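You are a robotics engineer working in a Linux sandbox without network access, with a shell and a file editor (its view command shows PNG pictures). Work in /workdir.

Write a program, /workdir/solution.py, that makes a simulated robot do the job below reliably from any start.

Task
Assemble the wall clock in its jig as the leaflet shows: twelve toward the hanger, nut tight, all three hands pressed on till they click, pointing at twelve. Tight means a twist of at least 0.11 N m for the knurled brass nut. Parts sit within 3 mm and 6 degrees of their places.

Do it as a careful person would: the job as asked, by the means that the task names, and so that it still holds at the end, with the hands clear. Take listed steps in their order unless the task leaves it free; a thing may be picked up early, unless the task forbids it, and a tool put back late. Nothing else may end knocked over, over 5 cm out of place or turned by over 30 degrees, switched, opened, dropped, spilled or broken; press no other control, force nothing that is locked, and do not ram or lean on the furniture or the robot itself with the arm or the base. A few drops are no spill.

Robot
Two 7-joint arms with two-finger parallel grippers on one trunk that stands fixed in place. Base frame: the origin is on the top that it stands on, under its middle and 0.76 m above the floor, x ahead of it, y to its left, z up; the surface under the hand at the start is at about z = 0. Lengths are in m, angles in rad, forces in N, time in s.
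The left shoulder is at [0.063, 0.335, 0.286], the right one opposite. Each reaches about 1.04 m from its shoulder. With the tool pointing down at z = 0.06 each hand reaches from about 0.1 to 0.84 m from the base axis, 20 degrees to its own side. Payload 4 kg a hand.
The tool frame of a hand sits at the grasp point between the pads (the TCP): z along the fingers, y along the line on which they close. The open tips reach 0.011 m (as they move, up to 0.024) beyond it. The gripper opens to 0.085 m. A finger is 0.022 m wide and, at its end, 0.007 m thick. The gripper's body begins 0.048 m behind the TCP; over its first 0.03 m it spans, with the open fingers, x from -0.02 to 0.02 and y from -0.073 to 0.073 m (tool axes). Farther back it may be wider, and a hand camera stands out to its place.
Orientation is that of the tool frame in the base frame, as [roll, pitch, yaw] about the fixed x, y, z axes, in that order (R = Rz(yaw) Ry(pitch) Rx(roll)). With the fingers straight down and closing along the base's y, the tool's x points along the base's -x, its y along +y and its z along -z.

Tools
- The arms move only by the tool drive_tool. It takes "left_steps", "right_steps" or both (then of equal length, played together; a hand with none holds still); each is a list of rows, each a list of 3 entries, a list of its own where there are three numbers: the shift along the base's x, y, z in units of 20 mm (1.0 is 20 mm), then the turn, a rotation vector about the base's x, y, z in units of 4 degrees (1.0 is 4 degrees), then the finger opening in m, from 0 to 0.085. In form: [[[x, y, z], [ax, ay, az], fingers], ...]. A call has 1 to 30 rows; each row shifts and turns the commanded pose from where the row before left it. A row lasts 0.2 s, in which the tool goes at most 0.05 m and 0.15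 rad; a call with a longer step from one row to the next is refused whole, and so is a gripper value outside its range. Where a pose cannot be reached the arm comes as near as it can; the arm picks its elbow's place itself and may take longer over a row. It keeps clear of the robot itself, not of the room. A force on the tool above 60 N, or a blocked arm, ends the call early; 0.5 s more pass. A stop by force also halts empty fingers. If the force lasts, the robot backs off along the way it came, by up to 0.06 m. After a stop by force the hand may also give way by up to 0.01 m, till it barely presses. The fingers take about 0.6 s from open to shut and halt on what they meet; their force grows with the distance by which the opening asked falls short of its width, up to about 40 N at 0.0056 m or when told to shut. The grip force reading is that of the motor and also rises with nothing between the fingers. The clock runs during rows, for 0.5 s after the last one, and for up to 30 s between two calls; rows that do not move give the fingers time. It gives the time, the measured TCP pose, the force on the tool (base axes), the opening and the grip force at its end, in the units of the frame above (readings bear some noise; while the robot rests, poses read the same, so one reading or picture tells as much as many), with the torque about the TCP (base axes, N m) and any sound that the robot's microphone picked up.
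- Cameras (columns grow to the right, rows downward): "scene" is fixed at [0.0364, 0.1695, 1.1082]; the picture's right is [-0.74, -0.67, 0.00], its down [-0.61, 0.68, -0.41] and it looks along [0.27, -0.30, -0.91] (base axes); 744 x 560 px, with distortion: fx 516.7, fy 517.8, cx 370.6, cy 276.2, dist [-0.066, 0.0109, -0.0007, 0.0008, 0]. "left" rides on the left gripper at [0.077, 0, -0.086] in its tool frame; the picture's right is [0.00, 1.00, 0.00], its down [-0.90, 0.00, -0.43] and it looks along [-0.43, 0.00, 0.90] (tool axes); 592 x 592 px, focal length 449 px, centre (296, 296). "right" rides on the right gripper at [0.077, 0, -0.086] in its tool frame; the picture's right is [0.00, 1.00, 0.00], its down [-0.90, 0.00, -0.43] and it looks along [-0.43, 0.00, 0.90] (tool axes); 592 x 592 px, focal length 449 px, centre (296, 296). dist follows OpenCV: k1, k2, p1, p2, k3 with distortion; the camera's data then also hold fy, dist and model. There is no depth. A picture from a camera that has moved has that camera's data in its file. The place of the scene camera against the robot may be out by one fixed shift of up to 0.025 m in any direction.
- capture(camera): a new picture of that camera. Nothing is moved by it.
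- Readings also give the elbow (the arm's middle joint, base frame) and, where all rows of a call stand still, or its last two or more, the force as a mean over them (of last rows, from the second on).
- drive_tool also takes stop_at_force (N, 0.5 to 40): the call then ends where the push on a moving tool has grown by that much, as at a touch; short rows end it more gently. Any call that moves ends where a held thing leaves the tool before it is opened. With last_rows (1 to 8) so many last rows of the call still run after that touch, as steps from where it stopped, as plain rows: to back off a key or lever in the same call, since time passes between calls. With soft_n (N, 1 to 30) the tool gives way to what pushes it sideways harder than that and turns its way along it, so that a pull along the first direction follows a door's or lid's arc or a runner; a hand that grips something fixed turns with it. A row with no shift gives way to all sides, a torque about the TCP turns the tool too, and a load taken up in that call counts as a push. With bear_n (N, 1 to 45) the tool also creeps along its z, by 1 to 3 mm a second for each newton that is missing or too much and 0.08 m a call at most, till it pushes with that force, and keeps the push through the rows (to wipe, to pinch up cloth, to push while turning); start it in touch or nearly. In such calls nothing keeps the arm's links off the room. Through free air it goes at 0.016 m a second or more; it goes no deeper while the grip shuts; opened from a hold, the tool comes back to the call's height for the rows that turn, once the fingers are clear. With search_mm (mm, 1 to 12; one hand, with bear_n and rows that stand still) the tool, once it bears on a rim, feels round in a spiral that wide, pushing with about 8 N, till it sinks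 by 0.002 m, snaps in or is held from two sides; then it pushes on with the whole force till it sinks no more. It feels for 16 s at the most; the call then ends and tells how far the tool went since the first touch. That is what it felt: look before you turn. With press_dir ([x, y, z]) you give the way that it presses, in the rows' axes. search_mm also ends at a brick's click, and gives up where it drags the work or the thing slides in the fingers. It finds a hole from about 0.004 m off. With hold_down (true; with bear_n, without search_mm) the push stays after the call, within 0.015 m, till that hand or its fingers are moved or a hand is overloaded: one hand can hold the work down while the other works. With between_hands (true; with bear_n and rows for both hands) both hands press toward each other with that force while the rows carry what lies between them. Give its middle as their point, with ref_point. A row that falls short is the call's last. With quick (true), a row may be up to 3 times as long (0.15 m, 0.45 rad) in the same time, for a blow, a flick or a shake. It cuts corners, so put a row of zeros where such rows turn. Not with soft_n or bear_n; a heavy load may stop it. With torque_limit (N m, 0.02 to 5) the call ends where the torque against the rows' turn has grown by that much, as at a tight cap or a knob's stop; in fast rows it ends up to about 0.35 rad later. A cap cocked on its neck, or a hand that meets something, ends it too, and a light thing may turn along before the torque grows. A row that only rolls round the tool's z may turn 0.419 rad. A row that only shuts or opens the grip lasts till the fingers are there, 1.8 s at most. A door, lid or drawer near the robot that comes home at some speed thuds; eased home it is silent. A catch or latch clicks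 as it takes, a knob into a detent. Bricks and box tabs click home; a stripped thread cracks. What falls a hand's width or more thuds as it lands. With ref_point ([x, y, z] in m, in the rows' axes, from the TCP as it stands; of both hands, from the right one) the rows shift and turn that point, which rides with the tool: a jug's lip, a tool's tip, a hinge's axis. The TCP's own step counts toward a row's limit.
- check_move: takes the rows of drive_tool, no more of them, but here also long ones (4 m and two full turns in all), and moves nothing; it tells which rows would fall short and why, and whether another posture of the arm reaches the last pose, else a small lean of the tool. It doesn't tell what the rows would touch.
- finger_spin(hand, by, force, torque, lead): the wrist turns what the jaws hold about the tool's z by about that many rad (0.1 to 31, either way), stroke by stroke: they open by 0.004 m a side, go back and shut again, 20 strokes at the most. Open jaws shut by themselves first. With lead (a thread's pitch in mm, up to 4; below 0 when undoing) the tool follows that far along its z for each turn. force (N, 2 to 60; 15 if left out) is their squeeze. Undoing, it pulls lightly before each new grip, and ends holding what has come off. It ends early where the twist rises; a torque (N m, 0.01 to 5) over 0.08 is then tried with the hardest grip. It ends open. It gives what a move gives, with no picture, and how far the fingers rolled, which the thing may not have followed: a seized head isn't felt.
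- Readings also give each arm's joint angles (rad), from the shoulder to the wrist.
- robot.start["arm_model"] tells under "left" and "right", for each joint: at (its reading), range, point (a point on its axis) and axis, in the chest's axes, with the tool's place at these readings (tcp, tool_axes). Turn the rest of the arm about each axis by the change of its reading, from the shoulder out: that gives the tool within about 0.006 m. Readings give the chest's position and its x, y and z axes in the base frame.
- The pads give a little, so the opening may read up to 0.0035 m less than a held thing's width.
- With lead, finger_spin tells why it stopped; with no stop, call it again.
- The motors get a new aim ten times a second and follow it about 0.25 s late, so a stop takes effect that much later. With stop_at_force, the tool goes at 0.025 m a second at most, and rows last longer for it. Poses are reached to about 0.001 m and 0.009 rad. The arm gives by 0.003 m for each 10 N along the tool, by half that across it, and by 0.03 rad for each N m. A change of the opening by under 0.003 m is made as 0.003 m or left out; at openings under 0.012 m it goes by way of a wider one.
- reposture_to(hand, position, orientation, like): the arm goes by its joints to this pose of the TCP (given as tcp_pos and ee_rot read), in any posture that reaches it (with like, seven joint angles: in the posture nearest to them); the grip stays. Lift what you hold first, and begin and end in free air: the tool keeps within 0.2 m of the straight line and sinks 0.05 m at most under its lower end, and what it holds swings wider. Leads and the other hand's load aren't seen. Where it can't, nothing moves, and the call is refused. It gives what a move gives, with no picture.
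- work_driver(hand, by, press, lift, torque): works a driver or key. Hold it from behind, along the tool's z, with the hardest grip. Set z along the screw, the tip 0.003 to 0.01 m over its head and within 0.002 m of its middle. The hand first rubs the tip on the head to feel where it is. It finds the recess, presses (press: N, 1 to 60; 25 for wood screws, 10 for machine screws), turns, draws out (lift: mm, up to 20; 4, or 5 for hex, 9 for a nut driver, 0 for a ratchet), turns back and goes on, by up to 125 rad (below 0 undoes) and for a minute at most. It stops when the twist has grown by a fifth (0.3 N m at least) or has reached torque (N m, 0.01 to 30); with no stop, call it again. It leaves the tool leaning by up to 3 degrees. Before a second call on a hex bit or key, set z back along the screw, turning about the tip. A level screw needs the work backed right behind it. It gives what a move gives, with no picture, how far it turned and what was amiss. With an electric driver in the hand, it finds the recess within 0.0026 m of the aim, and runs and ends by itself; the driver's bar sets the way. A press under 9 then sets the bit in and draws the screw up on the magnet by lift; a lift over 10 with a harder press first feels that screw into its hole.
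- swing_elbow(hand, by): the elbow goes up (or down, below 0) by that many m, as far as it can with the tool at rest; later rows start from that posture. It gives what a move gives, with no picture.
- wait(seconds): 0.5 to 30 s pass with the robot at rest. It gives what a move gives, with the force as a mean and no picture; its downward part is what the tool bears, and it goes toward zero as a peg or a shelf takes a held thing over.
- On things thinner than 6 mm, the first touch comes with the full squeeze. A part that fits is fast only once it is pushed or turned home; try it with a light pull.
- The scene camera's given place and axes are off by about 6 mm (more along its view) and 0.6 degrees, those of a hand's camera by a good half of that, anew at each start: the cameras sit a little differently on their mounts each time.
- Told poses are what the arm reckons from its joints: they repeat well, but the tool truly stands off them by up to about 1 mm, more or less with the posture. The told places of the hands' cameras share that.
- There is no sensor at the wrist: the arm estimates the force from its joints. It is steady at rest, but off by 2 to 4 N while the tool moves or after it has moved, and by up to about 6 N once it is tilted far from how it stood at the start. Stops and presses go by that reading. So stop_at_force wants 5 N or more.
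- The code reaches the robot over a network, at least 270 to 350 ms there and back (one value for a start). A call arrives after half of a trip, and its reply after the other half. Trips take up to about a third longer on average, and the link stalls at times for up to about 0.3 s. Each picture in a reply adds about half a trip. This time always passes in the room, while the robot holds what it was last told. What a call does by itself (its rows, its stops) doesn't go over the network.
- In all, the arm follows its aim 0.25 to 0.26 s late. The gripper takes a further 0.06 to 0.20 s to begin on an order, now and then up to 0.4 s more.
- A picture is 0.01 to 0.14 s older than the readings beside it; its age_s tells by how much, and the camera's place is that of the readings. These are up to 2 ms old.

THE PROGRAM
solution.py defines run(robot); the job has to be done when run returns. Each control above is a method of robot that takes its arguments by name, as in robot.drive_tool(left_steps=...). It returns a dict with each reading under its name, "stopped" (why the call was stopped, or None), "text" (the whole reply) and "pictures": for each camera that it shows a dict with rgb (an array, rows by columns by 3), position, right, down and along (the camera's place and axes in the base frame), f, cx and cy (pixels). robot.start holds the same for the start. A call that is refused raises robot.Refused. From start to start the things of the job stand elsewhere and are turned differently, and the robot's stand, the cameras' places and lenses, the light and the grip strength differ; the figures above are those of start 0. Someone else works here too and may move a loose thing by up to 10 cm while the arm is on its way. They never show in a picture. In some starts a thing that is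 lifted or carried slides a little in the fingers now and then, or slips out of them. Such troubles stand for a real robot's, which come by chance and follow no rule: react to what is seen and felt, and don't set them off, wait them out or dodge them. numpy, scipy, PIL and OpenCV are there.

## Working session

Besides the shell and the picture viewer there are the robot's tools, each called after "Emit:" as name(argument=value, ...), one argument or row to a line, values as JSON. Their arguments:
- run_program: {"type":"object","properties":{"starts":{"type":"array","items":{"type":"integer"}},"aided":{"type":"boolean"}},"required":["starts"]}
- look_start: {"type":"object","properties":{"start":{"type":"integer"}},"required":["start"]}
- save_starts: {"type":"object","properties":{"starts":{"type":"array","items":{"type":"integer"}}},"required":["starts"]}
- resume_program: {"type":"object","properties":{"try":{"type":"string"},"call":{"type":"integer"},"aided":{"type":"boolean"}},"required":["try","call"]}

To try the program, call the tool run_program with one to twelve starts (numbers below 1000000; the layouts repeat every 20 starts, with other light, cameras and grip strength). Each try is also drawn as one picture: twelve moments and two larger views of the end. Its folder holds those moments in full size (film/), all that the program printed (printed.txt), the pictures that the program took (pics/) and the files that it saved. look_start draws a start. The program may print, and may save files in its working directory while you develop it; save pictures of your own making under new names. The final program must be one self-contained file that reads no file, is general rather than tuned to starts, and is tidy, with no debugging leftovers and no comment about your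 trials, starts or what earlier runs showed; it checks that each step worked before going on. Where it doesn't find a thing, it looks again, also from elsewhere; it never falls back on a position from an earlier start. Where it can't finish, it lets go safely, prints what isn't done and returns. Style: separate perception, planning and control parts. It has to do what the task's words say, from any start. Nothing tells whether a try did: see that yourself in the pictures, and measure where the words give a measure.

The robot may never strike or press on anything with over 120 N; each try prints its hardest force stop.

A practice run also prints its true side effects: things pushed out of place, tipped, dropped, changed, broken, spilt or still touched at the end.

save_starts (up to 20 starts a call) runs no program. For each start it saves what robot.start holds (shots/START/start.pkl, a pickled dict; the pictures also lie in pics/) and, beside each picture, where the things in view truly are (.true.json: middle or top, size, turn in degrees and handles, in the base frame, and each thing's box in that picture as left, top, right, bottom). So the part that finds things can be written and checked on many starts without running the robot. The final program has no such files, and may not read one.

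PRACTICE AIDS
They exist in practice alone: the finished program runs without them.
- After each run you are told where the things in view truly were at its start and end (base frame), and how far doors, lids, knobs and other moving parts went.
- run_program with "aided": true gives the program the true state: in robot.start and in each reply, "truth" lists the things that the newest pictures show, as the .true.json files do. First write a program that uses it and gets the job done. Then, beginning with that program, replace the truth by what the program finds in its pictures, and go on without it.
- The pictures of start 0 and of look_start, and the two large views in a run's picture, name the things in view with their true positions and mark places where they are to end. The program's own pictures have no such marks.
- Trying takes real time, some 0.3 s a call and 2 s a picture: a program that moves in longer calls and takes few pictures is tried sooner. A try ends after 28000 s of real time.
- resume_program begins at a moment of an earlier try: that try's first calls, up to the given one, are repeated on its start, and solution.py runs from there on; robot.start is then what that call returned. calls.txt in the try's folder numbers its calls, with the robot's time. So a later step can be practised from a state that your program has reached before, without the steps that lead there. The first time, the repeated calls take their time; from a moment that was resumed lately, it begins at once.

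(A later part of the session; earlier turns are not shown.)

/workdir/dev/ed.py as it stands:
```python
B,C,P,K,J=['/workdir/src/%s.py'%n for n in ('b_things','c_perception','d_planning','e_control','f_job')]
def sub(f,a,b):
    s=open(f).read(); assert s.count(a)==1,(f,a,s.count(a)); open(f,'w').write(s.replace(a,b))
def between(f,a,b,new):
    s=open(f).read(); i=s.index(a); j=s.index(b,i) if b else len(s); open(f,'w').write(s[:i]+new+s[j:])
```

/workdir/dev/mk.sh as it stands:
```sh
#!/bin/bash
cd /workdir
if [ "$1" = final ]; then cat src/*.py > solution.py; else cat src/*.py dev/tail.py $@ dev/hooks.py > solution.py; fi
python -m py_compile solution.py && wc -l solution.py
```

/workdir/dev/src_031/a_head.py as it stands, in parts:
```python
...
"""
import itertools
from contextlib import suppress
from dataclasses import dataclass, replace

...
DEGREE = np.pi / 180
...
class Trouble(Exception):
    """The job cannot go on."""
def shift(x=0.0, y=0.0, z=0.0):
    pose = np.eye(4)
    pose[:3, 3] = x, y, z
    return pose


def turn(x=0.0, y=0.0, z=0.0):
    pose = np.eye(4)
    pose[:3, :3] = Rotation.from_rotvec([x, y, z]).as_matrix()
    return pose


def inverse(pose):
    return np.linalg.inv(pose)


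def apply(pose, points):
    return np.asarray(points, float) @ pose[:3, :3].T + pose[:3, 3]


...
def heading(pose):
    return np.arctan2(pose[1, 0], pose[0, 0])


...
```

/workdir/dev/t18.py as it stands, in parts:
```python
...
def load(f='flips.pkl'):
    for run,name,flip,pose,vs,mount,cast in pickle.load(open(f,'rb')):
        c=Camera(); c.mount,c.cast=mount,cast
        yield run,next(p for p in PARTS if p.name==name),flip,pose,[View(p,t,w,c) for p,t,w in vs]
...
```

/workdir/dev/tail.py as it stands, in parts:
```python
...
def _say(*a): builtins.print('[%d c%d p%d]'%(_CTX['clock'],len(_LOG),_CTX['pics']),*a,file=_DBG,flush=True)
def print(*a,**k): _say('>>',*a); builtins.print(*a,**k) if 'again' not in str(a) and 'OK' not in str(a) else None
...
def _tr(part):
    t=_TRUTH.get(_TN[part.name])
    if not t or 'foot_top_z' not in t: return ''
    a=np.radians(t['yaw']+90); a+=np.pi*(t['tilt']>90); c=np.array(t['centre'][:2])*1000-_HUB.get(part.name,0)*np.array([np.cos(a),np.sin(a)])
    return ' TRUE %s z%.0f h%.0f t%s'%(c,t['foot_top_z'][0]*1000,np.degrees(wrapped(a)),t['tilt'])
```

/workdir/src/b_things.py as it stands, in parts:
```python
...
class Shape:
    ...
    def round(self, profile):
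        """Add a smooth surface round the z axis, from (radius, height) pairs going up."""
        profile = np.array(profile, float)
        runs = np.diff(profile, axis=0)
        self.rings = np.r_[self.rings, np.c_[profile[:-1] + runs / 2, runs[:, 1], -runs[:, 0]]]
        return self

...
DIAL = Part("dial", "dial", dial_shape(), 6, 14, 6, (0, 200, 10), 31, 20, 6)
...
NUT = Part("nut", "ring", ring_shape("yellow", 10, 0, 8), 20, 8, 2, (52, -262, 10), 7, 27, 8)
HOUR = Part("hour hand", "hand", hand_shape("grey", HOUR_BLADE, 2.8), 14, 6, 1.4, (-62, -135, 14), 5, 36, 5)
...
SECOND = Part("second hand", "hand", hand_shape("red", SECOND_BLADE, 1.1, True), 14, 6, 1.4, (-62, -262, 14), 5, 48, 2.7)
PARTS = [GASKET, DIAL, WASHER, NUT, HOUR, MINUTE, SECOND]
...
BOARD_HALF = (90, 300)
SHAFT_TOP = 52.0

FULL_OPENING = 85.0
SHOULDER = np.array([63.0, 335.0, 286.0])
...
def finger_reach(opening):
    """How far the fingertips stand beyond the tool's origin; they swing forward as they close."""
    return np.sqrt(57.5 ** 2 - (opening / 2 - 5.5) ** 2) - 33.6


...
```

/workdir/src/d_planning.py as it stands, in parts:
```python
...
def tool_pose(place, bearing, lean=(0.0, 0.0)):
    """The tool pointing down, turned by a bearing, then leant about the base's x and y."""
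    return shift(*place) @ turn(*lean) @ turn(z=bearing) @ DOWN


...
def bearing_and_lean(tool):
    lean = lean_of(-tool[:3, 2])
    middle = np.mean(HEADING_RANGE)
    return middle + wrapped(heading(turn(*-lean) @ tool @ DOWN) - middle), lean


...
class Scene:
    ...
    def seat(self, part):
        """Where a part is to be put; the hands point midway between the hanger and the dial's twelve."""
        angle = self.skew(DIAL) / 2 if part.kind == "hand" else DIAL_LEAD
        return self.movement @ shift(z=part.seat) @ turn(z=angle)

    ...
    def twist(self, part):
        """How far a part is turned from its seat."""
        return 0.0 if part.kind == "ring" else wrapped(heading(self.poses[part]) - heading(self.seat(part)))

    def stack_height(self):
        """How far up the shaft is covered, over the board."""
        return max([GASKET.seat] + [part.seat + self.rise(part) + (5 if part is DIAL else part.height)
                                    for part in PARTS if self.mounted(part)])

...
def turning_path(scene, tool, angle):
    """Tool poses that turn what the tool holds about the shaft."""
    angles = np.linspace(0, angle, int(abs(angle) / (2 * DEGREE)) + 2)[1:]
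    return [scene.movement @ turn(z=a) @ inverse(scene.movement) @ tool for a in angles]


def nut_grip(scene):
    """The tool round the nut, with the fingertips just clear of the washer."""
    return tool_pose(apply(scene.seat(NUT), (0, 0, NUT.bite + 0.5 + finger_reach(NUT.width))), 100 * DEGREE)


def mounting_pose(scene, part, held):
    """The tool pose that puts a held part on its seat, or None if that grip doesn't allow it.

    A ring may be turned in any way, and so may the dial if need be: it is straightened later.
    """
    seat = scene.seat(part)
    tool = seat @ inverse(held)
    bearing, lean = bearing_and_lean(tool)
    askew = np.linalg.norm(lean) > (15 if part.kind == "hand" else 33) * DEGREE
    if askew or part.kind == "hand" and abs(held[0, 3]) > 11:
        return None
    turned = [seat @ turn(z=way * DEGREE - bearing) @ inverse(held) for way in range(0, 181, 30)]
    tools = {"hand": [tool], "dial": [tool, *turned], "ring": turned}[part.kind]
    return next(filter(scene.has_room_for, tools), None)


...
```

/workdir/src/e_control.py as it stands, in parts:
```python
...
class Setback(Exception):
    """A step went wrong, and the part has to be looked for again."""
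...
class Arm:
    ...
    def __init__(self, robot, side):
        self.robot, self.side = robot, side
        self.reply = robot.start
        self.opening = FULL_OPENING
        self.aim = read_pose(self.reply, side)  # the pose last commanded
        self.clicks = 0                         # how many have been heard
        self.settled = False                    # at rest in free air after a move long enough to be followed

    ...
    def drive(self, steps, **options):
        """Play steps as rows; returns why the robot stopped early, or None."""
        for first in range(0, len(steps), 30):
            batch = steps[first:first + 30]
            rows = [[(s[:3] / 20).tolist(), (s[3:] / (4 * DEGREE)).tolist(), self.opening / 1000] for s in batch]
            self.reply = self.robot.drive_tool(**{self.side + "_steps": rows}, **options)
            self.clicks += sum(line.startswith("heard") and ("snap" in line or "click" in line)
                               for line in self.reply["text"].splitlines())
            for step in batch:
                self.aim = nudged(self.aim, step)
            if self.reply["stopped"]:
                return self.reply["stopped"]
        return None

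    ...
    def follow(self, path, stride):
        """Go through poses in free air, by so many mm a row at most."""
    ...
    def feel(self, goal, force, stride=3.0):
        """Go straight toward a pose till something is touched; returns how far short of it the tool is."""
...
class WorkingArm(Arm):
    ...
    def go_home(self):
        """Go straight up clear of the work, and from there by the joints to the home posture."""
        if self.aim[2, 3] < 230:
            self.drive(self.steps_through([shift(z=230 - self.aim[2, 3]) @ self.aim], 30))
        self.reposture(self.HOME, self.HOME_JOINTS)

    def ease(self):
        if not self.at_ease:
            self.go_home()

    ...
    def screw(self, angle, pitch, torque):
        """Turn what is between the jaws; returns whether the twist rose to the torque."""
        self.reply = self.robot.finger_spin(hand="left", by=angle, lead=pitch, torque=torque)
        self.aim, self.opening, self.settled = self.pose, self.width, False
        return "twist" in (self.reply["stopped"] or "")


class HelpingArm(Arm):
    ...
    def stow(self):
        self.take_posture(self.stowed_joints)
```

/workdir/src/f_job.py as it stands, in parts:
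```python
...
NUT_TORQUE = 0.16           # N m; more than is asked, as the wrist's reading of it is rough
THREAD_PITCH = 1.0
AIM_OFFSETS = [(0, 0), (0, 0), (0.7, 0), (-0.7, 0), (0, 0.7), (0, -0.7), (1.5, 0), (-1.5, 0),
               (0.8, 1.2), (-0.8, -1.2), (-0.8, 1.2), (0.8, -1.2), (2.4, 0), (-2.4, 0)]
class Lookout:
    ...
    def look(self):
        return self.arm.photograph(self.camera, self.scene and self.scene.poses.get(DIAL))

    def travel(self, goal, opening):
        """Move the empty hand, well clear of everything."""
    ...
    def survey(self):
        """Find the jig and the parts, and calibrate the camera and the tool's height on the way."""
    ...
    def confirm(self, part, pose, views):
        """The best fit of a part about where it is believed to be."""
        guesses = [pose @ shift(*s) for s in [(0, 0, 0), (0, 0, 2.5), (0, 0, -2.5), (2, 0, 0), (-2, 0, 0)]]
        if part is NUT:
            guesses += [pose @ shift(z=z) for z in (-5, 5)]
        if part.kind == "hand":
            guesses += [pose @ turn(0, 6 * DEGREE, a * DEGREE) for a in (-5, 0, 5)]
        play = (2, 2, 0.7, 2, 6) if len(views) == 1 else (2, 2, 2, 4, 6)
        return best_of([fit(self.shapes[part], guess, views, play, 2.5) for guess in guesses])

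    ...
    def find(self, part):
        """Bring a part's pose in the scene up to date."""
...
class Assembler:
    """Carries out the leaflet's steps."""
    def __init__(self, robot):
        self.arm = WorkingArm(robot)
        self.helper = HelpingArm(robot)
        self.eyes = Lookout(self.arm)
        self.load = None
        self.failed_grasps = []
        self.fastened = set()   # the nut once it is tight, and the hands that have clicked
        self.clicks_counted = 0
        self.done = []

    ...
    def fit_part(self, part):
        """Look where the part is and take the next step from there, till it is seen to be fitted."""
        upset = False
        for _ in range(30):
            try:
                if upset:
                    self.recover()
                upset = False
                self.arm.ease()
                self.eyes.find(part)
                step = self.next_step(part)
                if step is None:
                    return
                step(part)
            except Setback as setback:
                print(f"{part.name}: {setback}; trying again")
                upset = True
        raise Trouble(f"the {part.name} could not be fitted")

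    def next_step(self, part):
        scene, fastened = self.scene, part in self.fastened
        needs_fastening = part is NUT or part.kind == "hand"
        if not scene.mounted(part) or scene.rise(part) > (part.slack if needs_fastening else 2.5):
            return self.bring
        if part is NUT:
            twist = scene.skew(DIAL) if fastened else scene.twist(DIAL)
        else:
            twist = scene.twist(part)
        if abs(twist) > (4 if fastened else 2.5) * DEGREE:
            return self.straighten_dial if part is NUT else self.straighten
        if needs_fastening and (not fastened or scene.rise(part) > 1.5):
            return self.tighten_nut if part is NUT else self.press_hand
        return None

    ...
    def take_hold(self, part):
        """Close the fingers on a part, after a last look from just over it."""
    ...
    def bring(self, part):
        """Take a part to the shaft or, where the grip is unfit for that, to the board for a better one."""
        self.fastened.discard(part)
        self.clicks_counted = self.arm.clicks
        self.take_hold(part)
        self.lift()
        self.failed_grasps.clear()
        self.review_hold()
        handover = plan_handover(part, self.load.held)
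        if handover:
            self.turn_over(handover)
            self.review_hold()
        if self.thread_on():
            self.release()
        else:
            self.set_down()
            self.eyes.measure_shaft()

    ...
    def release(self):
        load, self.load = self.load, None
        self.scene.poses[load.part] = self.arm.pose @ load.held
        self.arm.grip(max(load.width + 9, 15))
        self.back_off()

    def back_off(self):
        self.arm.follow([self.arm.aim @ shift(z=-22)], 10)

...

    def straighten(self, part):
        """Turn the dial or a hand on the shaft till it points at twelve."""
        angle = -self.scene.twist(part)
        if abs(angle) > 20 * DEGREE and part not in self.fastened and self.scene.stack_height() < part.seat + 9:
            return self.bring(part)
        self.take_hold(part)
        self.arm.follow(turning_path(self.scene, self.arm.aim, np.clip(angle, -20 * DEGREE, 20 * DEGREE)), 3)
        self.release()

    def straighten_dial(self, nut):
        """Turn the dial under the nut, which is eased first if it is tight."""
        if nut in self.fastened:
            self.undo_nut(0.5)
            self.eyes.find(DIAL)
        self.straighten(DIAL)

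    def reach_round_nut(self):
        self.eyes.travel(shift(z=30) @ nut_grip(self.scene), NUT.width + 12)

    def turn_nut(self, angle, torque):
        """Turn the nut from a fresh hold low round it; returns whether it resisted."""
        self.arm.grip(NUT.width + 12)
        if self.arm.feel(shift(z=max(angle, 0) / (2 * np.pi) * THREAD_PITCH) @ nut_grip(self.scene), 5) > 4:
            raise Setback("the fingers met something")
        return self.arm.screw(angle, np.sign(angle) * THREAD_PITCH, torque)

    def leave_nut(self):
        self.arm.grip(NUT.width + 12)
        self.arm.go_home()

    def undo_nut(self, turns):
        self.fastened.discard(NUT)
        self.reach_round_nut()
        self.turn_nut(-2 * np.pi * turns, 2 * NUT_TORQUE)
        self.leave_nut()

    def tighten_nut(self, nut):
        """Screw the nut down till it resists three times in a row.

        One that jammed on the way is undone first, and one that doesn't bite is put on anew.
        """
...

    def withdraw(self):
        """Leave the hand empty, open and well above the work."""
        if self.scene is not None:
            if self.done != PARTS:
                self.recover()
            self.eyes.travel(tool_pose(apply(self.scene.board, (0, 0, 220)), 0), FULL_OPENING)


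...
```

```bash
cd /workdir; cp -r src dev/src_035; cd dev; grep -h "^heard\|heard:" -o ../runs/03*/dbg.txt | sort | uniq -c; grep -oh "heard: [a-z ,]*" ../runs/0[23]*/dbg.txt | sort | uniq -c; python - <<'E'
import pickle,glob,collections
c=collections.Counter()
for f in glob.glob('/workdir/runs/03[45]*/log.pkl'):
    st,L=pickle.load(open(f,'rb'))
    for n,kw,r in L:
        for l in r['text'].splitlines():
            if 'heard' in l: c[n,l,str(r.get('heard'))]+=1
print(c); print(list(r.keys()))
print([ (k,v) for k,v in st['arm_model']['left'].items() if k=='range'])
E
```

```text
     46 heard:
      1 heard: pop
     79 heard: snap
      1 heard: thud
Counter({('drive_tool', 'heard: snap', 'snap'): 33, ('drive_tool', 'heard: pop', 'pop'): 1})
['stopped', 'text', 'clock', 'left_tcp_pos', 'left_ee_rot', 'left_force', 'left_torque', 'left_width', 'left_finger_force', 'left_joint angles', 'left_elbow', 'right_tcp_pos', 'right_ee_rot', 'right_force', 'right_torque', 'right_width', 'right_finger_force', 'right_joint angles', 'right_elbow', "left joints allow a turn about the tool's z of", 'chest position', 'chest axes', 'pictures']
[('range', [[-3.05433, 3.05433], [-2.19911, 2.19911], [-3.05433, 3.05433], [0.03491, 2.53073], [-3.05433, 3.05433], [-2.04204, 2.04204], [-3.05433, 3.05433]])]
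```

```bash
cd /workdir/dev; cat > e3.py <<'E'
from ed import *
sub(B,"SHAFT_TOP = 52.0\n","SHAFT_TOP = 52.0\nTHREAD_PITCH = 1.0\n")
sub(J,"THREAD_PITCH = 1.0\n","")
between(P,"def nut_grip(scene):","def mounting_pose",'''def nut_grip(scene, angle):
    """The tool round the nut, so far up and wound back that it turns it by an angle clear of the washer."""
    rise = NUT.bite + 1.5 + finger_reach(NUT.width) + max(angle, 0) / (2 * np.pi) * THREAD_PITCH
    return tool_pose(apply(scene.seat(NUT), (0, 0, rise)), (180 if angle > 0 else 20) * DEGREE)


''')
sub(K,"        self.clicks = 0                         # how many have been heard\n","        self.sounds = []                        # those heard that have not been attended to\n")
sub(K,'''            self.clicks += sum(line.startswith("heard") and ("snap" in line or "click" in line)
                               for line in self.reply["text"].splitlines())
''','''            self.sounds += re.findall("snap|click|pop", self.reply.get("heard") or "")
''')
sub('/workdir/src/a_head.py',"import itertools\n","import itertools\nimport re\n")
sub(J,"        self.clicks_counted = 0\n","")
sub(J,"        self.clicks_counted = self.arm.clicks\n        self.take_hold","        self.take_hold")
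sub(J,'''                self.eyes.find(part)
                step = self.next_step(part)
''','''                self.eyes.find(part)
                self.listen(part)
                step = self.next_step(part)
''')
sub(J,'''    def next_step(self, part):
''','''    def listen(self, part):
        """A hand is fast from when it clicks till it pops loose; returns whether the part is fast."""
        sounds, self.arm.sounds = self.arm.sounds, []
        if sounds and part.kind == "hand":
            (self.fastened.discard if sounds[-1] == "pop" else self.fastened.add)(part)
        return part in self.fastened

    def next_step(self, part):
''')
between(J,"    def straighten(self, part):","    def withdraw(self):",'''    def straighten(self, part):
        """Turn the dial or a hand on the shaft till it points at twelve."""
        angle = -self.scene.twist(part)
        if abs(angle) > 20 * DEGREE and part not in self.fastened and self.scene.stack_height() < part.seat + 9:
            return self.bring(part)
        self.take_hold(part)
        try:
            self.arm.follow(turning_path(self.scene, self.arm.aim, np.clip(angle, -20 * DEGREE, 20 * DEGREE)), 3)
        finally:
            self.release()

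    def straighten_dial(self, nut):
        """Turn the dial under the nut, which is eased first if it is tight."""
        if nut in self.fastened:
            self.undo_nut(0.5)
            self.eyes.find(DIAL)
        self.straighten(DIAL)

    def turn_nut(self, angle, torque):
        """Turn the nut from a fresh hold; returns whether it resisted."""
        arm, grip = self.arm, nut_grip(self.scene, angle)
        arm.ease()
        self.eyes.travel(shift(z=30) @ grip, NUT.width + 12)
        if arm.feel(grip, 5) > 4:
            raise Setback("the fingers met something")
        resisted = arm.screw(angle, np.sign(angle) * THREAD_PITCH, torque)
        arm.grip(NUT.width + 12)
        self.back_off()
        return resisted

    def undo_nut(self, turns):
        if all(self.turn_nut(-2 * np.pi * turns, factor * NUT_TORQUE) for factor in (2, 3, 5)):
            raise Trouble("the nut could not be eased")
        self.fastened.discard(NUT)

    def tighten_nut(self, nut):
        """Screw the nut down till it resists three times in a row.

        One that jammed on the way is undone first, and one that doesn't bite is put on anew.
        """
        if nut in self.fastened:
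            self.undo_nut(2)
        to_go, stops = 2 * np.pi * (max(self.scene.rise(nut), 0) / THREAD_PITCH + 1), 0
        while to_go > 0 and stops < 3:
            angle = 0.6 if stops else np.clip(to_go, 0.6, 4 * np.pi)
            stops = stops + 1 if self.turn_nut(angle, NUT_TORQUE) else 0
            to_go -= min(angle, 0.2) if stops else angle
        self.scene.poses[nut] = self.scene.seat(nut)
        if stops == 3:
            self.fastened.add(nut)
            return
        self.eyes.find(nut)
        if self.scene.rise(nut) > 4.5:
            self.undo_nut(2)
            self.bring(nut)

    def press_hand(self, part):
        """Press on the hub with the fingertips, either side of the shaft, till the hand clicks.

        One that doesn't is put on anew.
        """
        arm, scene = self.arm, self.scene
        top = part.shape.skin[:, 2].max() + (2 if part is SECOND else 0)
        home = tool_pose(apply(scene.seat(part), (0, 0, top + finger_reach(8))), heading(scene.movement))
        self.eyes.travel(shift(z=SHAFT_TOP + 12 - part.seat) @ home, 20)
        arm.grip(0 if part is SECOND else 8)
        arm.feel(home, 5)
        for force in (24, 34):
            if not self.listen(part):
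                arm.feel(shift(z=-force * 0.6) @ home, force, 1.0)
        arm.grip(13)
        self.back_off()
        if not self.listen(part):
            self.eyes.find(part)
            self.bring(part)

''')
sub(J,"for a in (-5, 0, 5)]\n        play","for a in range(-15, 16, 5)]\n        play")
E
python e3.py; cat > x_nut.py <<'E'

def _lab(s):
    rng=np.random.default_rng(int(abs(s.arm.robot.start['left_tcp_pos'][0])*1e5)+int(s.arm.robot.start['pictures']['left']['rgb'][:9,:9].sum()))
    s.helper.stow(); s.arm.go_home(); s.eyes.survey()
    for p in PARTS[:3]: s.fit_part(p)
    def tr():
        r=s.arm.robot.capture(camera='scene'); s.eyes.look()
        g=lambda n:_TRUTH.get(n,{})
        return 'nut yaw %s z %s dial %s mov %s'%(g('knurled brass nut').get('yaw'),g('knurled brass nut').get('foot_top_z'),g('berry clock dial').get('yaw'),g('clock movement').get('yaw'))
    old=s.turn_nut
    def logged(a,t):
        r=old(a,t); _say('SPIN %.2f %.2f'%(a,t),r,s.arm.last_spin,tr()); return r
    osc=s.arm.screw
    def sc(*a):
        r=osc(*a); q=s.arm.reply; s.arm.last_spin=(re.findall(r'(?:rolled|strokes): (\S+)',q['text']),q['left_tcp_pos'][2],np.round(q['left_joint angles'],1),round(np.degrees(bearing_and_lean(s.arm.pose)[0]))); return r
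    s.arm.screw=sc; s.turn_nut=logged
    omp=mounting_pose; extra=rng.choice([0,40,80])
    def mp(scene,part,held):
        g=omp(scene,part,held)
        if part is NUT and g is not None: g=scene.movement@turn(z=extra*DEGREE)@inverse(scene.movement)@g
        return g
    globals()['mounting_pose']=mp
    s.eyes.find(NUT); s.bring(NUT); _say('PLACED',extra,tr())
    s.fit_part(NUT)
    for t in (0.09,0.12,0.15,0.19,0.25,0.35,0.5):
        if not s.turn_nut(-0.8,t): break
    s.undo_nut(0.5)
    s.fit_part(NUT)
    s.fit_part(HOUR)
    s.eyes.find(HOUR); s.take_hold(HOUR)
    if rng.random()<0.6:
        _say('TWIST'); s.arm.follow(turning_path(s.scene,s.arm.aim,9*DEGREE),3); s.release()
    else:
        _say('PULL'); s.arm.follow([shift(z=2)@s.arm.aim],1); _say(s.arm.reply['left_force'],tr(),_TRUTH['berry clock dial']['foot_top_z']); s.arm.follow([shift(z=2)@s.arm.aim],1); _say(s.arm.reply['left_force'],tr(),_TRUTH['berry clock dial']['foot_top_z']); s.arm.feel(shift(z=-3)@s.arm.aim,5); s.release()
    s.fit_part(HOUR); _say('END',tr(),_tr(HOUR))
    s.done=PARTS
Assembler.assemble=_lab
_LIMIT=[1250,900]
E
cd ..; dev/mk.sh dev/x_nut.py
```

```text
1978 solution.py
```

Emit:
run_program(
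  starts=[700,701,702,703,705,710,320,709],
  aided=true,
)

```text
start 700: the program ran to its end; ended at 843 s after 306 calls; force stops 0; side effects: none; picture: runs/036_start700/film.png
truly, at the start (base frame, m): rubber gasket middle [0.357, -0.055, 0.054], turned -90.0 degrees; berry clock dial middle [0.305, 0.28, 0.057], turned -55.0 degrees; steel washer middle [0.357, -0.12, 0.053], turned -90.0 degrees; knurled brass nut middle [0.357, -0.182, 0.054], turned -90.0 degrees; hour hand middle [0.261, -0.055, 0.057], turned -90.0 degrees; minute hand middle [0.271, -0.119, 0.057], turned -90.0 degrees; second hand middle [0.272, -0.182, 0.058], turned -90.0 degrees; drying box plug middle [0.42, -0.498, 0.16], turned -180.0 degrees; leaflet middle [0.63, -0.165, 0.373], turned -90.0 degrees; drying box door middle [0.501, -0.126, 0.127], turned to 0.0 degrees (shut 0.0, open 110.0); drying box knob middle [0.494, -0.304, 0.08], turned to -35.0 degrees (shut -35.0, open 35.0); press screw middle [0.72, 0.27, 0.203], turned to 0.0 degrees (shut 0.0, open 1620.0); drying box cord middle [0.472, -0.44, 0.031]; press ram middle [0.72, 0.25, 0.101], slid to 0.0 (shut 0.0, open 0.036); clock movement middle [0.318, 0.08, 0.066], turned -90.0 degrees; press plate middle [0.72, 0.25, 0.069], slid to -0.0 (shut 0.0, open 0.014)
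truly, at the end (base frame, m): berry clock dial middle [0.306, 0.079, 0.067], turned -89.0 degrees; steel washer middle [0.305, 0.079, 0.066], turned -91.0 degrees; knurled brass nut middle [0.305, 0.079, 0.071], turned -37.0 degrees; hour hand middle [0.323, 0.08, 0.079], turned -89.0 degrees; minute hand middle [0.271, -0.119, 0.057], turned -90.0 degrees; second hand middle [0.272, -0.182, 0.058], turned -90.0 degrees; clock movement middle [0.318, 0.079, 0.066], turned -90.0 degrees; clock work board middle [0.305, 0.08, 0.03], turned -90.0 degrees; leaflet middle [0.63, -0.165, 0.373], turned -90.0 degrees; drying box door middle [0.501, -0.126, 0.127], turned to 0.0 degrees (shut 0.0, open 110.0)
truly, parts that move: drying box door turns from 0 (shut) to 110 (open) degrees: 0 at the start, 0 to 0 on the way, 0 at the end; drying box knob turns from -35 (shut) to 35 (open) degrees: -35 at the start, -35 to -35 on the way, -35 at the end; press screw turns from 0 (shut) to 1620 (open) degrees: 0 at the start, 0 to 0 on the way, 0 at the end; press ram slides from 0 (shut) to 36 (open) mm: 0 at the start, 0 to 0 on the way, 0 at the end; press plate slides from 0 (shut) to 14 (open) mm: -0 at the start, -0 to -0 on the way, -0 at the end
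The clock is assembled.

start 701: the program ran to its end; ended at 876 s after 328 calls; force stops 0; side effects: none; picture: runs/036_start701/film.png
truly, at the start (base frame, m): rubber gasket middle [0.357, -0.005, 0.054], turned -90.0 degrees; berry clock dial middle [0.305, 0.33, 0.057], turned -55.0 degrees; steel washer middle [0.357, -0.07, 0.053], turned -90.0 degrees; knurled brass nut middle [0.357, -0.132, 0.054], turned -90.0 degrees; hour hand middle [0.26, -0.005, 0.057], turned -90.0 degrees; minute hand middle [0.271, -0.069, 0.057], turned -90.0 degrees; second hand middle [0.271, -0.132, 0.058], turned -90.0 degrees; drying box door middle [0.501, -0.076, 0.127], turned to 0.0 degrees (shut 0.0, open 110.0); drying box knob middle [0.494, -0.254, 0.08], turned to -35.0 degrees (shut -35.0, open 35.0); leaflet middle [0.63, -0.115, 0.373], turned -90.0 degrees; drying box plug middle [0.42, -0.448, 0.16], turned 180.0 degrees; drying box cord middle [0.471, -0.39, 0.031]; clock movement middle [0.318, 0.13, 0.066], turned -90.0 degrees; press screw middle [0.72, 0.319, 0.203], turned to 0.0 degrees (shut 0.0, open 1620.0); clock work board middle [0.305, 0.13, 0.03], turned -90.0 degrees; press ram middle [0.72, 0.3, 0.101], slid to 0.0 (shut 0.0, open 0.036)
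truly, at the end (base frame, m): berry clock dial middle [0.305, 0.129, 0.067], turned -89.0 degrees; steel washer middle [0.305, 0.13, 0.066], turned -93.0 degrees; knurled brass nut middle [0.305, 0.13, 0.071], turned -24.0 degrees; hour hand middle [0.322, 0.13, 0.079], turned -89.0 degrees; minute hand middle [0.271, -0.069, 0.057], turned -90.0 degrees; second hand middle [0.271, -0.132, 0.058], turned -90.0 degrees; clock movement middle [0.318, 0.13, 0.066], turned -89.0 degrees; clock work board middle [0.305, 0.13, 0.03], turned -90.0 degrees; drying box door middle [0.501, -0.076, 0.127], turned to 0.0 degrees (shut 0.0, open 110.0); leaflet middle [0.63, -0.115, 0.373], turned -90.0 degrees
truly, parts that move: drying box door turns from 0 (shut) to 110 (open) degrees: 0 at the start, 0 to 0 on the way, 0 at the end; drying box knob turns from -35 (shut) to 35 (open) degrees: -35 at the start, -35 to -35 on the way, -35 at the end; press screw turns from 0 (shut) to 1620 (open) degrees: 0 at the start, 0 to 0 on the way, 0 at the end; press ram slides from 0 (shut) to 36 (open) mm: 0 at the start, 0 to 0 on the way, 0 at the end; press plate slides from 0 (shut) to 14 (open) mm: -0 at the start, -0 to -0 on the way, -0 at the end; kitchen scale tare button slides from 0 (shut) to 2 (open) mm: -0 at the start, -0 to -0 on the way, -0 at the end
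The clock is assembled.

start 702: the program ran to its end; ended at 843 s after 317 calls; force stops 0; side effects: none; picture: runs/036_start702/film.png
truly, at the start (base frame, m): rubber gasket middle [0.307, -0.005, 0.054], turned -90.0 degrees; berry clock dial middle [0.255, 0.33, 0.057], turned -55.0 degrees; steel washer middle [0.307, -0.07, 0.053], turned -90.0 degrees; knurled brass nut middle [0.307, -0.132, 0.054], turned -90.0 degrees; hour hand middle [0.211, -0.005, 0.057], turned -90.0 degrees; minute hand middle [0.221, -0.069, 0.057], turned -90.0 degrees; second hand middle [0.222, -0.132, 0.058], turned -90.0 degrees; leaflet middle [0.58, -0.115, 0.373], turned -90.0 degrees; drying box plug middle [0.37, -0.448, 0.16], turned -180.0 degrees; drying box knob middle [0.444, -0.254, 0.08], turned to -35.0 degrees (shut -35.0, open 35.0); drying box door middle [0.451, -0.076, 0.127], turned to 0.0 degrees (shut 0.0, open 110.0); clock movement middle [0.268, 0.13, 0.066], turned -90.0 degrees; clock work board middle [0.255, 0.13, 0.03], turned -90.0 degrees; drying box cord middle [0.422, -0.39, 0.031]; press screw middle [0.67, 0.32, 0.203], turned to 0.0 degrees (shut 0.0, open 1620.0); press ram middle [0.67, 0.3, 0.101], slid to 0.0 (shut 0.0, open 0.036)
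truly, at the end (base frame, m): berry clock dial middle [0.255, 0.13, 0.067], turned -89.0 degrees; steel washer middle [0.255, 0.131, 0.066], turned -90.0 degrees; knurled brass nut middle [0.255, 0.13, 0.071], turned -29.0 degrees; hour hand middle [0.273, 0.13, 0.079], turned -91.0 degrees; minute hand middle [0.221, -0.069, 0.057], turned -90.0 degrees; second hand middle [0.222, -0.132, 0.058], turned -90.0 degrees; clock movement middle [0.268, 0.13, 0.066], turned -90.0 degrees; clock work board middle [0.255, 0.13, 0.03], turned -90.0 degrees; drying box door middle [0.451, -0.076, 0.127], turned to 0.0 degrees (shut 0.0, open 110.0); leaflet middle [0.58, -0.115, 0.373], turned -90.0 degrees
truly, parts that move: drying box knob turns from -35 (shut) to 35 (open) degrees: -35 at the start, -35 to -35 on the way, -35 at the end; drying box door turns from 0 (shut) to 110 (open) degrees: 0 at the start, 0 to 0 on the way, 0 at the end; press screw turns from 0 (shut) to 1620 (open) degrees: 0 at the start, 0 to 0 on the way, 0 at the end; press ram slides from 0 (shut) to 36 (open) mm: 0 at the start, 0 to 0 on the way, 0 at the end; press plate slides from 0 (shut) to 14 (open) mm: -0 at the start, -0 to -0 on the way, -0 at the end; kitchen scale tare button slides from 0 (shut) to 2 (open) mm: -0 at the start, -0 to -0 on the way, -0 at the end
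The clock is assembled.

start 703: the program ran to its end; ended at 835 s after 308 calls; force stops 0; side effects: none; picture: runs/036_start703/film.png
truly, at the start (base frame, m): rubber gasket middle [0.307, -0.055, 0.054], turned -90.0 degrees; berry clock dial middle [0.255, 0.28, 0.057], turned -55.0 degrees; steel washer middle [0.307, -0.12, 0.053], turned -90.0 degrees; knurled brass nut middle [0.307, -0.182, 0.054], turned -90.0 degrees; hour hand middle [0.211, -0.055, 0.057], turned -90.0 degrees; minute hand middle [0.221, -0.119, 0.057], turned -90.0 degrees; second hand middle [0.222, -0.182, 0.058], turned -90.0 degrees; drying box plug middle [0.37, -0.498, 0.16], turned -180.0 degrees; leaflet middle [0.58, -0.165, 0.373], turned -90.0 degrees; drying box knob middle [0.444, -0.304, 0.08], turned to -35.0 degrees (shut -35.0, open 35.0); drying box door middle [0.451, -0.126, 0.127], turned to 0.0 degrees (shut 0.0, open 110.0); drying box cord middle [0.422, -0.44, 0.031]; press screw middle [0.67, 0.27, 0.203], turned to 0.0 degrees (shut 0.0, open 1620.0); clock movement middle [0.268, 0.08, 0.066], turned -90.0 degrees; press ram middle [0.67, 0.25, 0.101], slid to 0.0 (shut 0.0, open 0.036); clock work board middle [0.255, 0.08, 0.03], turned -90.0 degrees
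truly, at the end (base frame, m): berry clock dial middle [0.255, 0.08, 0.067], turned -87.0 degrees; steel washer middle [0.255, 0.08, 0.066], turned -90.0 degrees; knurled brass nut middle [0.255, 0.08, 0.071], turned -107.0 degrees; hour hand middle [0.273, 0.08, 0.079], turned -90.0 degrees; minute hand middle [0.221, -0.118, 0.057], turned -90.0 degrees; second hand middle [0.222, -0.182, 0.058], turned -90.0 degrees; clock movement middle [0.268, 0.08, 0.066], turned -89.0 degrees; clock work board middle [0.255, 0.08, 0.03], turned -90.0 degrees; leaflet middle [0.58, -0.165, 0.373], turned -90.0 degrees; drying box door middle [0.451, -0.126, 0.127], turned to 0.0 degrees (shut 0.0, open 110.0)
truly, parts that move: drying box knob turns from -35 (shut) to 35 (open) degrees: -35 at the start, -35 to -35 on the way, -35 at the end; drying box door turns from 0 (shut) to 110 (open) degrees: 0 at the start, 0 to 0 on the way, 0 at the end; press screw turns from 0 (shut) to 1620 (open) degrees: 0 at the start, 0 to 0 on the way, 0 at the end; press ram slides from 0 (shut) to 36 (open) mm: 0 at the start, 0 to 0 on the way, 0 at the end; press plate slides from 0 (shut) to 14 (open) mm: -0 at the start, -0 to -0 on the way, -0 at the end
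The clock is assembled.

start 705: the program ran to its end; ended at 828 s after 300 calls; force stops 0; side effects: none; picture: runs/036_start705/film.png
truly, at the start (base frame, m): rubber gasket middle [0.357, -0.005, 0.054], turned -90.0 degrees; berry clock dial middle [0.305, 0.33, 0.057], turned -55.0 degrees; steel washer middle [0.357, -0.07, 0.053], turned -90.0 degrees; knurled brass nut middle [0.357, -0.132, 0.054], turned -90.0 degrees; hour hand middle [0.26, -0.005, 0.057], turned -90.0 degrees; minute hand middle [0.271, -0.069, 0.057], turned -90.0 degrees; second hand middle [0.271, -0.132, 0.058], turned -90.0 degrees; leaflet middle [0.63, -0.115, 0.373], turned -90.0 degrees; drying box door middle [0.501, -0.076, 0.127], turned to 0.0 degrees (shut 0.0, open 110.0); drying box knob middle [0.494, -0.254, 0.08], turned to -35.0 degrees (shut -35.0, open 35.0); clock movement middle [0.318, 0.13, 0.066], turned -90.0 degrees; drying box plug middle [0.42, -0.448, 0.16], turned 180.0 degrees; clock work board middle [0.305, 0.13, 0.03], turned -90.0 degrees; press screw middle [0.72, 0.319, 0.203], turned to 0.0 degrees (shut 0.0, open 1620.0); drying box cord middle [0.471, -0.39, 0.031]; press ram middle [0.72, 0.3, 0.101], slid to 0.0 (shut 0.0, open 0.036)
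truly, at the end (base frame, m): berry clock dial middle [0.305, 0.13, 0.067], turned -90.0 degrees; steel washer middle [0.305, 0.13, 0.066], turned -92.0 degrees; knurled brass nut middle [0.305, 0.13, 0.071], turned -107.0 degrees; hour hand middle [0.322, 0.13, 0.079], turned -89.0 degrees; minute hand middle [0.271, -0.069, 0.057], turned -90.0 degrees; second hand middle [0.271, -0.132, 0.058], turned -90.0 degrees; clock movement middle [0.318, 0.13, 0.066], turned -89.0 degrees; clock work board middle [0.305, 0.13, 0.03], turned -90.0 degrees; drying box door middle [0.501, -0.076, 0.127], turned to 0.0 degrees (shut 0.0, open 110.0); leaflet middle [0.63, -0.115, 0.373], turned -90.0 degrees
truly, parts that move: drying box door turns from 0 (shut) to 110 (open) degrees: 0 at the start, 0 to 0 on the way, 0 at the end; drying box knob turns from -35 (shut) to 35 (open) degrees: -35 at the start, -35 to -35 on the way, -35 at the end; press screw turns from 0 (shut) to 1620 (open) degrees: 0 at the start, 0 to 0 on the way, 0 at the end; press ram slides from 0 (shut) to 36 (open) mm: 0 at the start, 0 to 0 on the way, 0 at the end; press plate slides from 0 (shut) to 14 (open) mm: -0 at the start, -0 to -0 on the way, -0 at the end
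The clock is assembled.

start 710: the program ran to its end; ended at 801 s after 295 calls; force stops 0; side effects: none; picture: runs/036_start710/film.png
truly, at the start (base frame, m): rubber gasket middle [0.357, -0.055, 0.054], turned -90.0 degrees; berry clock dial middle [0.305, 0.28, 0.057], turned -55.0 degrees; steel washer middle [0.357, -0.12, 0.053], turned -90.0 degrees; knurled brass nut middle [0.357, -0.182, 0.054], turned -90.0 degrees; hour hand middle [0.261, -0.055, 0.057], turned -90.0 degrees; minute hand middle [0.271, -0.119, 0.057], turned -90.0 degrees; second hand middle [0.272, -0.182, 0.058], turned -90.0 degrees; drying box plug middle [0.42, -0.498, 0.16], turned -180.0 degrees; leaflet middle [0.63, -0.165, 0.373], turned -90.0 degrees; drying box knob middle [0.494, -0.304, 0.08], turned to -35.0 degrees (shut -35.0, open 35.0); drying box door middle [0.501, -0.126, 0.127], turned to 0.0 degrees (shut 0.0, open 110.0); drying box cord middle [0.472, -0.44, 0.031]; clock movement middle [0.318, 0.08, 0.066], turned -90.0 degrees; press screw middle [0.72, 0.27, 0.203], turned to 0.0 degrees (shut 0.0, open 1620.0); clock work board middle [0.305, 0.08, 0.03], turned -90.0 degrees; press ram middle [0.72, 0.25, 0.101], slid to 0.0 (shut 0.0, open 0.036)
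truly, at the end (base frame, m): berry clock dial middle [0.305, 0.08, 0.067], turned -89.0 degrees; steel washer middle [0.304, 0.08, 0.066], turned -91.0 degrees; knurled brass nut middle [0.305, 0.08, 0.071], turned -103.0 degrees; hour hand middle [0.322, 0.08, 0.079], turned -90.0 degrees; minute hand middle [0.271, -0.118, 0.057], turned -90.0 degrees; second hand middle [0.272, -0.182, 0.058], turned -90.0 degrees; clock movement middle [0.318, 0.08, 0.066], turned -90.0 degrees; clock work board middle [0.305, 0.08, 0.03], turned -90.0 degrees; leaflet middle [0.63, -0.165, 0.373], turned -90.0 degrees; drying box door middle [0.501, -0.126, 0.127], turned to 0.0 degrees (shut 0.0, open 110.0)
truly, parts that move: drying box knob turns from -35 (shut) to 35 (open) degrees: -35 at the start, -35 to -35 on the way, -35 at the end; drying box door turns from 0 (shut) to 110 (open) degrees: 0 at the start, 0 to 0 on the way, 0 at the end; press screw turns from 0 (shut) to 1620 (open) degrees: 0 at the start, 0 to 0 on the way, 0 at the end; press ram slides from 0 (shut) to 36 (open) mm: 0 at the start, 0 to 0 on the way, 0 at the end; press plate slides from 0 (shut) to 14 (open) mm: -0 at the start, -0 to -0 on the way, -0 at the end
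The clock is assembled.

start 320: the program ran to its end; ended at 876 s after 319 calls; force stops 0; side effects: none; picture: runs/036_start320/film.png
truly, at the start (base frame, m): rubber gasket middle [0.357, -0.055, 0.054], turned -90.0 degrees; berry clock dial middle [0.305, 0.28, 0.057], turned -55.0 degrees; steel washer middle [0.357, -0.12, 0.053], turned -90.0 degrees; knurled brass nut middle [0.357, -0.182, 0.054], turned -90.0 degrees; hour hand middle [0.261, -0.055, 0.057], turned -90.0 degrees; minute hand middle [0.271, -0.119, 0.057], turned -90.0 degrees; second hand middle [0.272, -0.182, 0.058], turned -90.0 degrees; leaflet middle [0.63, -0.165, 0.373], turned -90.0 degrees; drying box plug middle [0.42, -0.498, 0.16], turned -180.0 degrees; drying box knob middle [0.494, -0.304, 0.08], turned to -35.0 degrees (shut -35.0, open 35.0); drying box door middle [0.501, -0.126, 0.127], turned to 0.0 degrees (shut 0.0, open 110.0); press screw middle [0.72, 0.27, 0.203], turned to 0.0 degrees (shut 0.0, open 1620.0); drying box cord middle [0.472, -0.44, 0.031]; press ram middle [0.72, 0.25, 0.101], slid to 0.0 (shut 0.0, open 0.036); clock movement middle [0.318, 0.08, 0.066], turned -90.0 degrees; press plate middle [0.72, 0.25, 0.069], slid to -0.0 (shut 0.0, open 0.014)
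truly, at the end (base frame, m): berry clock dial middle [0.305, 0.08, 0.067], turned -87.0 degrees; steel washer middle [0.305, 0.081, 0.066], turned -89.0 degrees; knurled brass nut middle [0.305, 0.08, 0.071], turned -35.0 degrees; hour hand middle [0.322, 0.08, 0.079], turned -89.0 degrees; minute hand middle [0.271, -0.118, 0.057], turned -90.0 degrees; second hand middle [0.272, -0.182, 0.058], turned -90.0 degrees; clock movement middle [0.318, 0.08, 0.066], turned -89.0 degrees; clock work board middle [0.305, 0.08, 0.03], turned -90.0 degrees; drying box door middle [0.501, -0.126, 0.127], turned to 0.0 degrees (shut 0.0, open 110.0); leaflet middle [0.63, -0.165, 0.373], turned -90.0 degrees
truly, parts that move: drying box knob turns from -35 (shut) to 35 (open) degrees: -35 at the start, -35 to -35 on the way, -35 at the end; drying box door turns from 0 (shut) to 110 (open) degrees: 0 at the start, 0 to 0 on the way, 0 at the end; press screw turns from 0 (shut) to 1620 (open) degrees: 0 at the start, 0 to 0 on the way, 0 at the end; press ram slides from 0 (shut) to 36 (open) mm: 0 at the start, 0 to 0 on the way, 0 at the end; press plate slides from 0 (shut) to 14 (open) mm: -0 at the start, -0 to -0 on the way, -0 at the end
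The clock is assembled.

start 709: the program ran to its end; ended at 1256 s after 612 calls; force stops 0; side effects: none; picture: runs/036_start709/film.png
truly, at the start (base frame, m): rubber gasket middle [0.307, -0.005, 0.054], turned -90.0 degrees; berry clock dial middle [0.255, 0.33, 0.057], turned -55.0 degrees; steel washer middle [0.307, -0.07, 0.053], turned -90.0 degrees; knurled brass nut middle [0.307, -0.132, 0.054], turned -90.0 degrees; hour hand middle [0.21, -0.005, 0.057], turned -90.0 degrees; minute hand middle [0.221, -0.069, 0.057], turned -90.0 degrees; second hand middle [0.221, -0.132, 0.058], turned -90.0 degrees; leaflet middle [0.58, -0.115, 0.373], turned -90.0 degrees; drying box door middle [0.451, -0.076, 0.127], turned to 0.0 degrees (shut 0.0, open 110.0); drying box knob middle [0.444, -0.254, 0.08], turned to -35.0 degrees (shut -35.0, open 35.0); drying box plug middle [0.37, -0.448, 0.16], turned 180.0 degrees; clock movement middle [0.268, 0.13, 0.066], turned -90.0 degrees; clock work board middle [0.255, 0.13, 0.03], turned -90.0 degrees; drying box cord middle [0.421, -0.39, 0.031]; press screw middle [0.67, 0.319, 0.203], turned to 0.0 degrees (shut 0.0, open 1620.0)
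truly, at the end (base frame, m): berry clock dial middle [0.259, 0.116, 0.072], turned -91.0 degrees; steel washer middle [0.307, -0.089, 0.053], turned -91.0 degrees; knurled brass nut middle [0.306, -0.152, 0.054], turned -91.0 degrees; hour hand middle [0.212, -0.023, 0.057], turned -91.0 degrees; minute hand middle [0.222, -0.086, 0.057], turned -91.0 degrees; second hand middle [0.221, -0.15, 0.058], turned -91.0 degrees; clock movement middle [0.272, 0.114, 0.071], turned -91.0 degrees; clock work board middle [0.259, 0.111, 0.03], turned -91.0 degrees; leaflet middle [0.58, -0.115, 0.373], turned -90.0 degrees; drying box door middle [0.451, -0.076, 0.127], turned to 0.0 degrees (shut 0.0, open 110.0)
truly, parts that move: drying box door turns from 0 (shut) to 110 (open) degrees: 0 at the start, 0 to 0 on the way, 0 at the end; drying box knob turns from -35 (shut) to 35 (open) degrees: -35 at the start, -35 to -35 on the way, -35 at the end; press screw turns from 0 (shut) to 1620 (open) degrees: 0 at the start, 0 to 0 on the way, 0 at the end; press plate slides from 0 (shut) to 14 (open) mm: -0 at the start, -0 to -0 on the way, -0 at the end; press ram slides from 0 (shut) to 36 (open) mm: 0 at the start, 0 to 0 on the way, 0 at the end
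Traceback (most recent call last):
  File "solution.py", line 1975, in run
    try: _run(_Spy(robot))
         ~~~~^^^^^^^^^^^^^
  File "solution.py", line 1875, in run
    assembler.assemble()
    ~~~~~~~~~~~~~~~~~~^^
  File "solution.py", line 1929, in _lab
    for p in PARTS[:3]: s.fit_part(p)
                        ~~~~~~~~~~^^^
  File "solution.py", line 1577, in fit_part
    self.eyes.find(part)
    ~~~~~~~~~~~~~~^^^^^^
  File "solution.py", line 1497, in find
    if self.follow_jig():
       ~~~~~~~~~~~~~~~^^
  File "solution.py", line 1349, in follow_jig
    view = self.look_at(apply(scene.movement, (0, 0, 20)), 330)
  File "solution.py", line 1311, in look_at
    self.travel(drawn_within_reach(shift(z=max(rise, 0)) @ goal), FULL_OPENING)
    ~~~~~~~~~~~^^^^^^^^^^^^^^^^^^^^^^^^^^^^^^^^^^^^^^^^^^^^^^^^^^^^^^^^^^^^^^^^
  File "solution.py", line 1305, in travel
    self.arm.follow(route, 36)
    ~~~~~~~~~~~~~~~^^^^^^^^^^^
  File "solution.py", line 1153, in follow
    stopped = self.drive(steps)
  File "solution.py", line 1134, in drive
    self.reply = self.robot.drive_tool(**{self.side + "_steps": rows}, **options)
                 ~~~~~~~~~~~~~~~~~~~~~^^^^^^^^^^^^^^^^^^^^^^^^^^^^^^^^^^^^^^^^^^^
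  File "solution.py", line 1900, in f
    if _CTX['clock']>_LIMIT[0] or time.process_time()>_LIMIT[1]: raise RuntimeError('out of time')
                                                                 ^^^^^^^^^^^^^^^^^^^^^^^^^^^^^^^^^
RuntimeError: out of time
```

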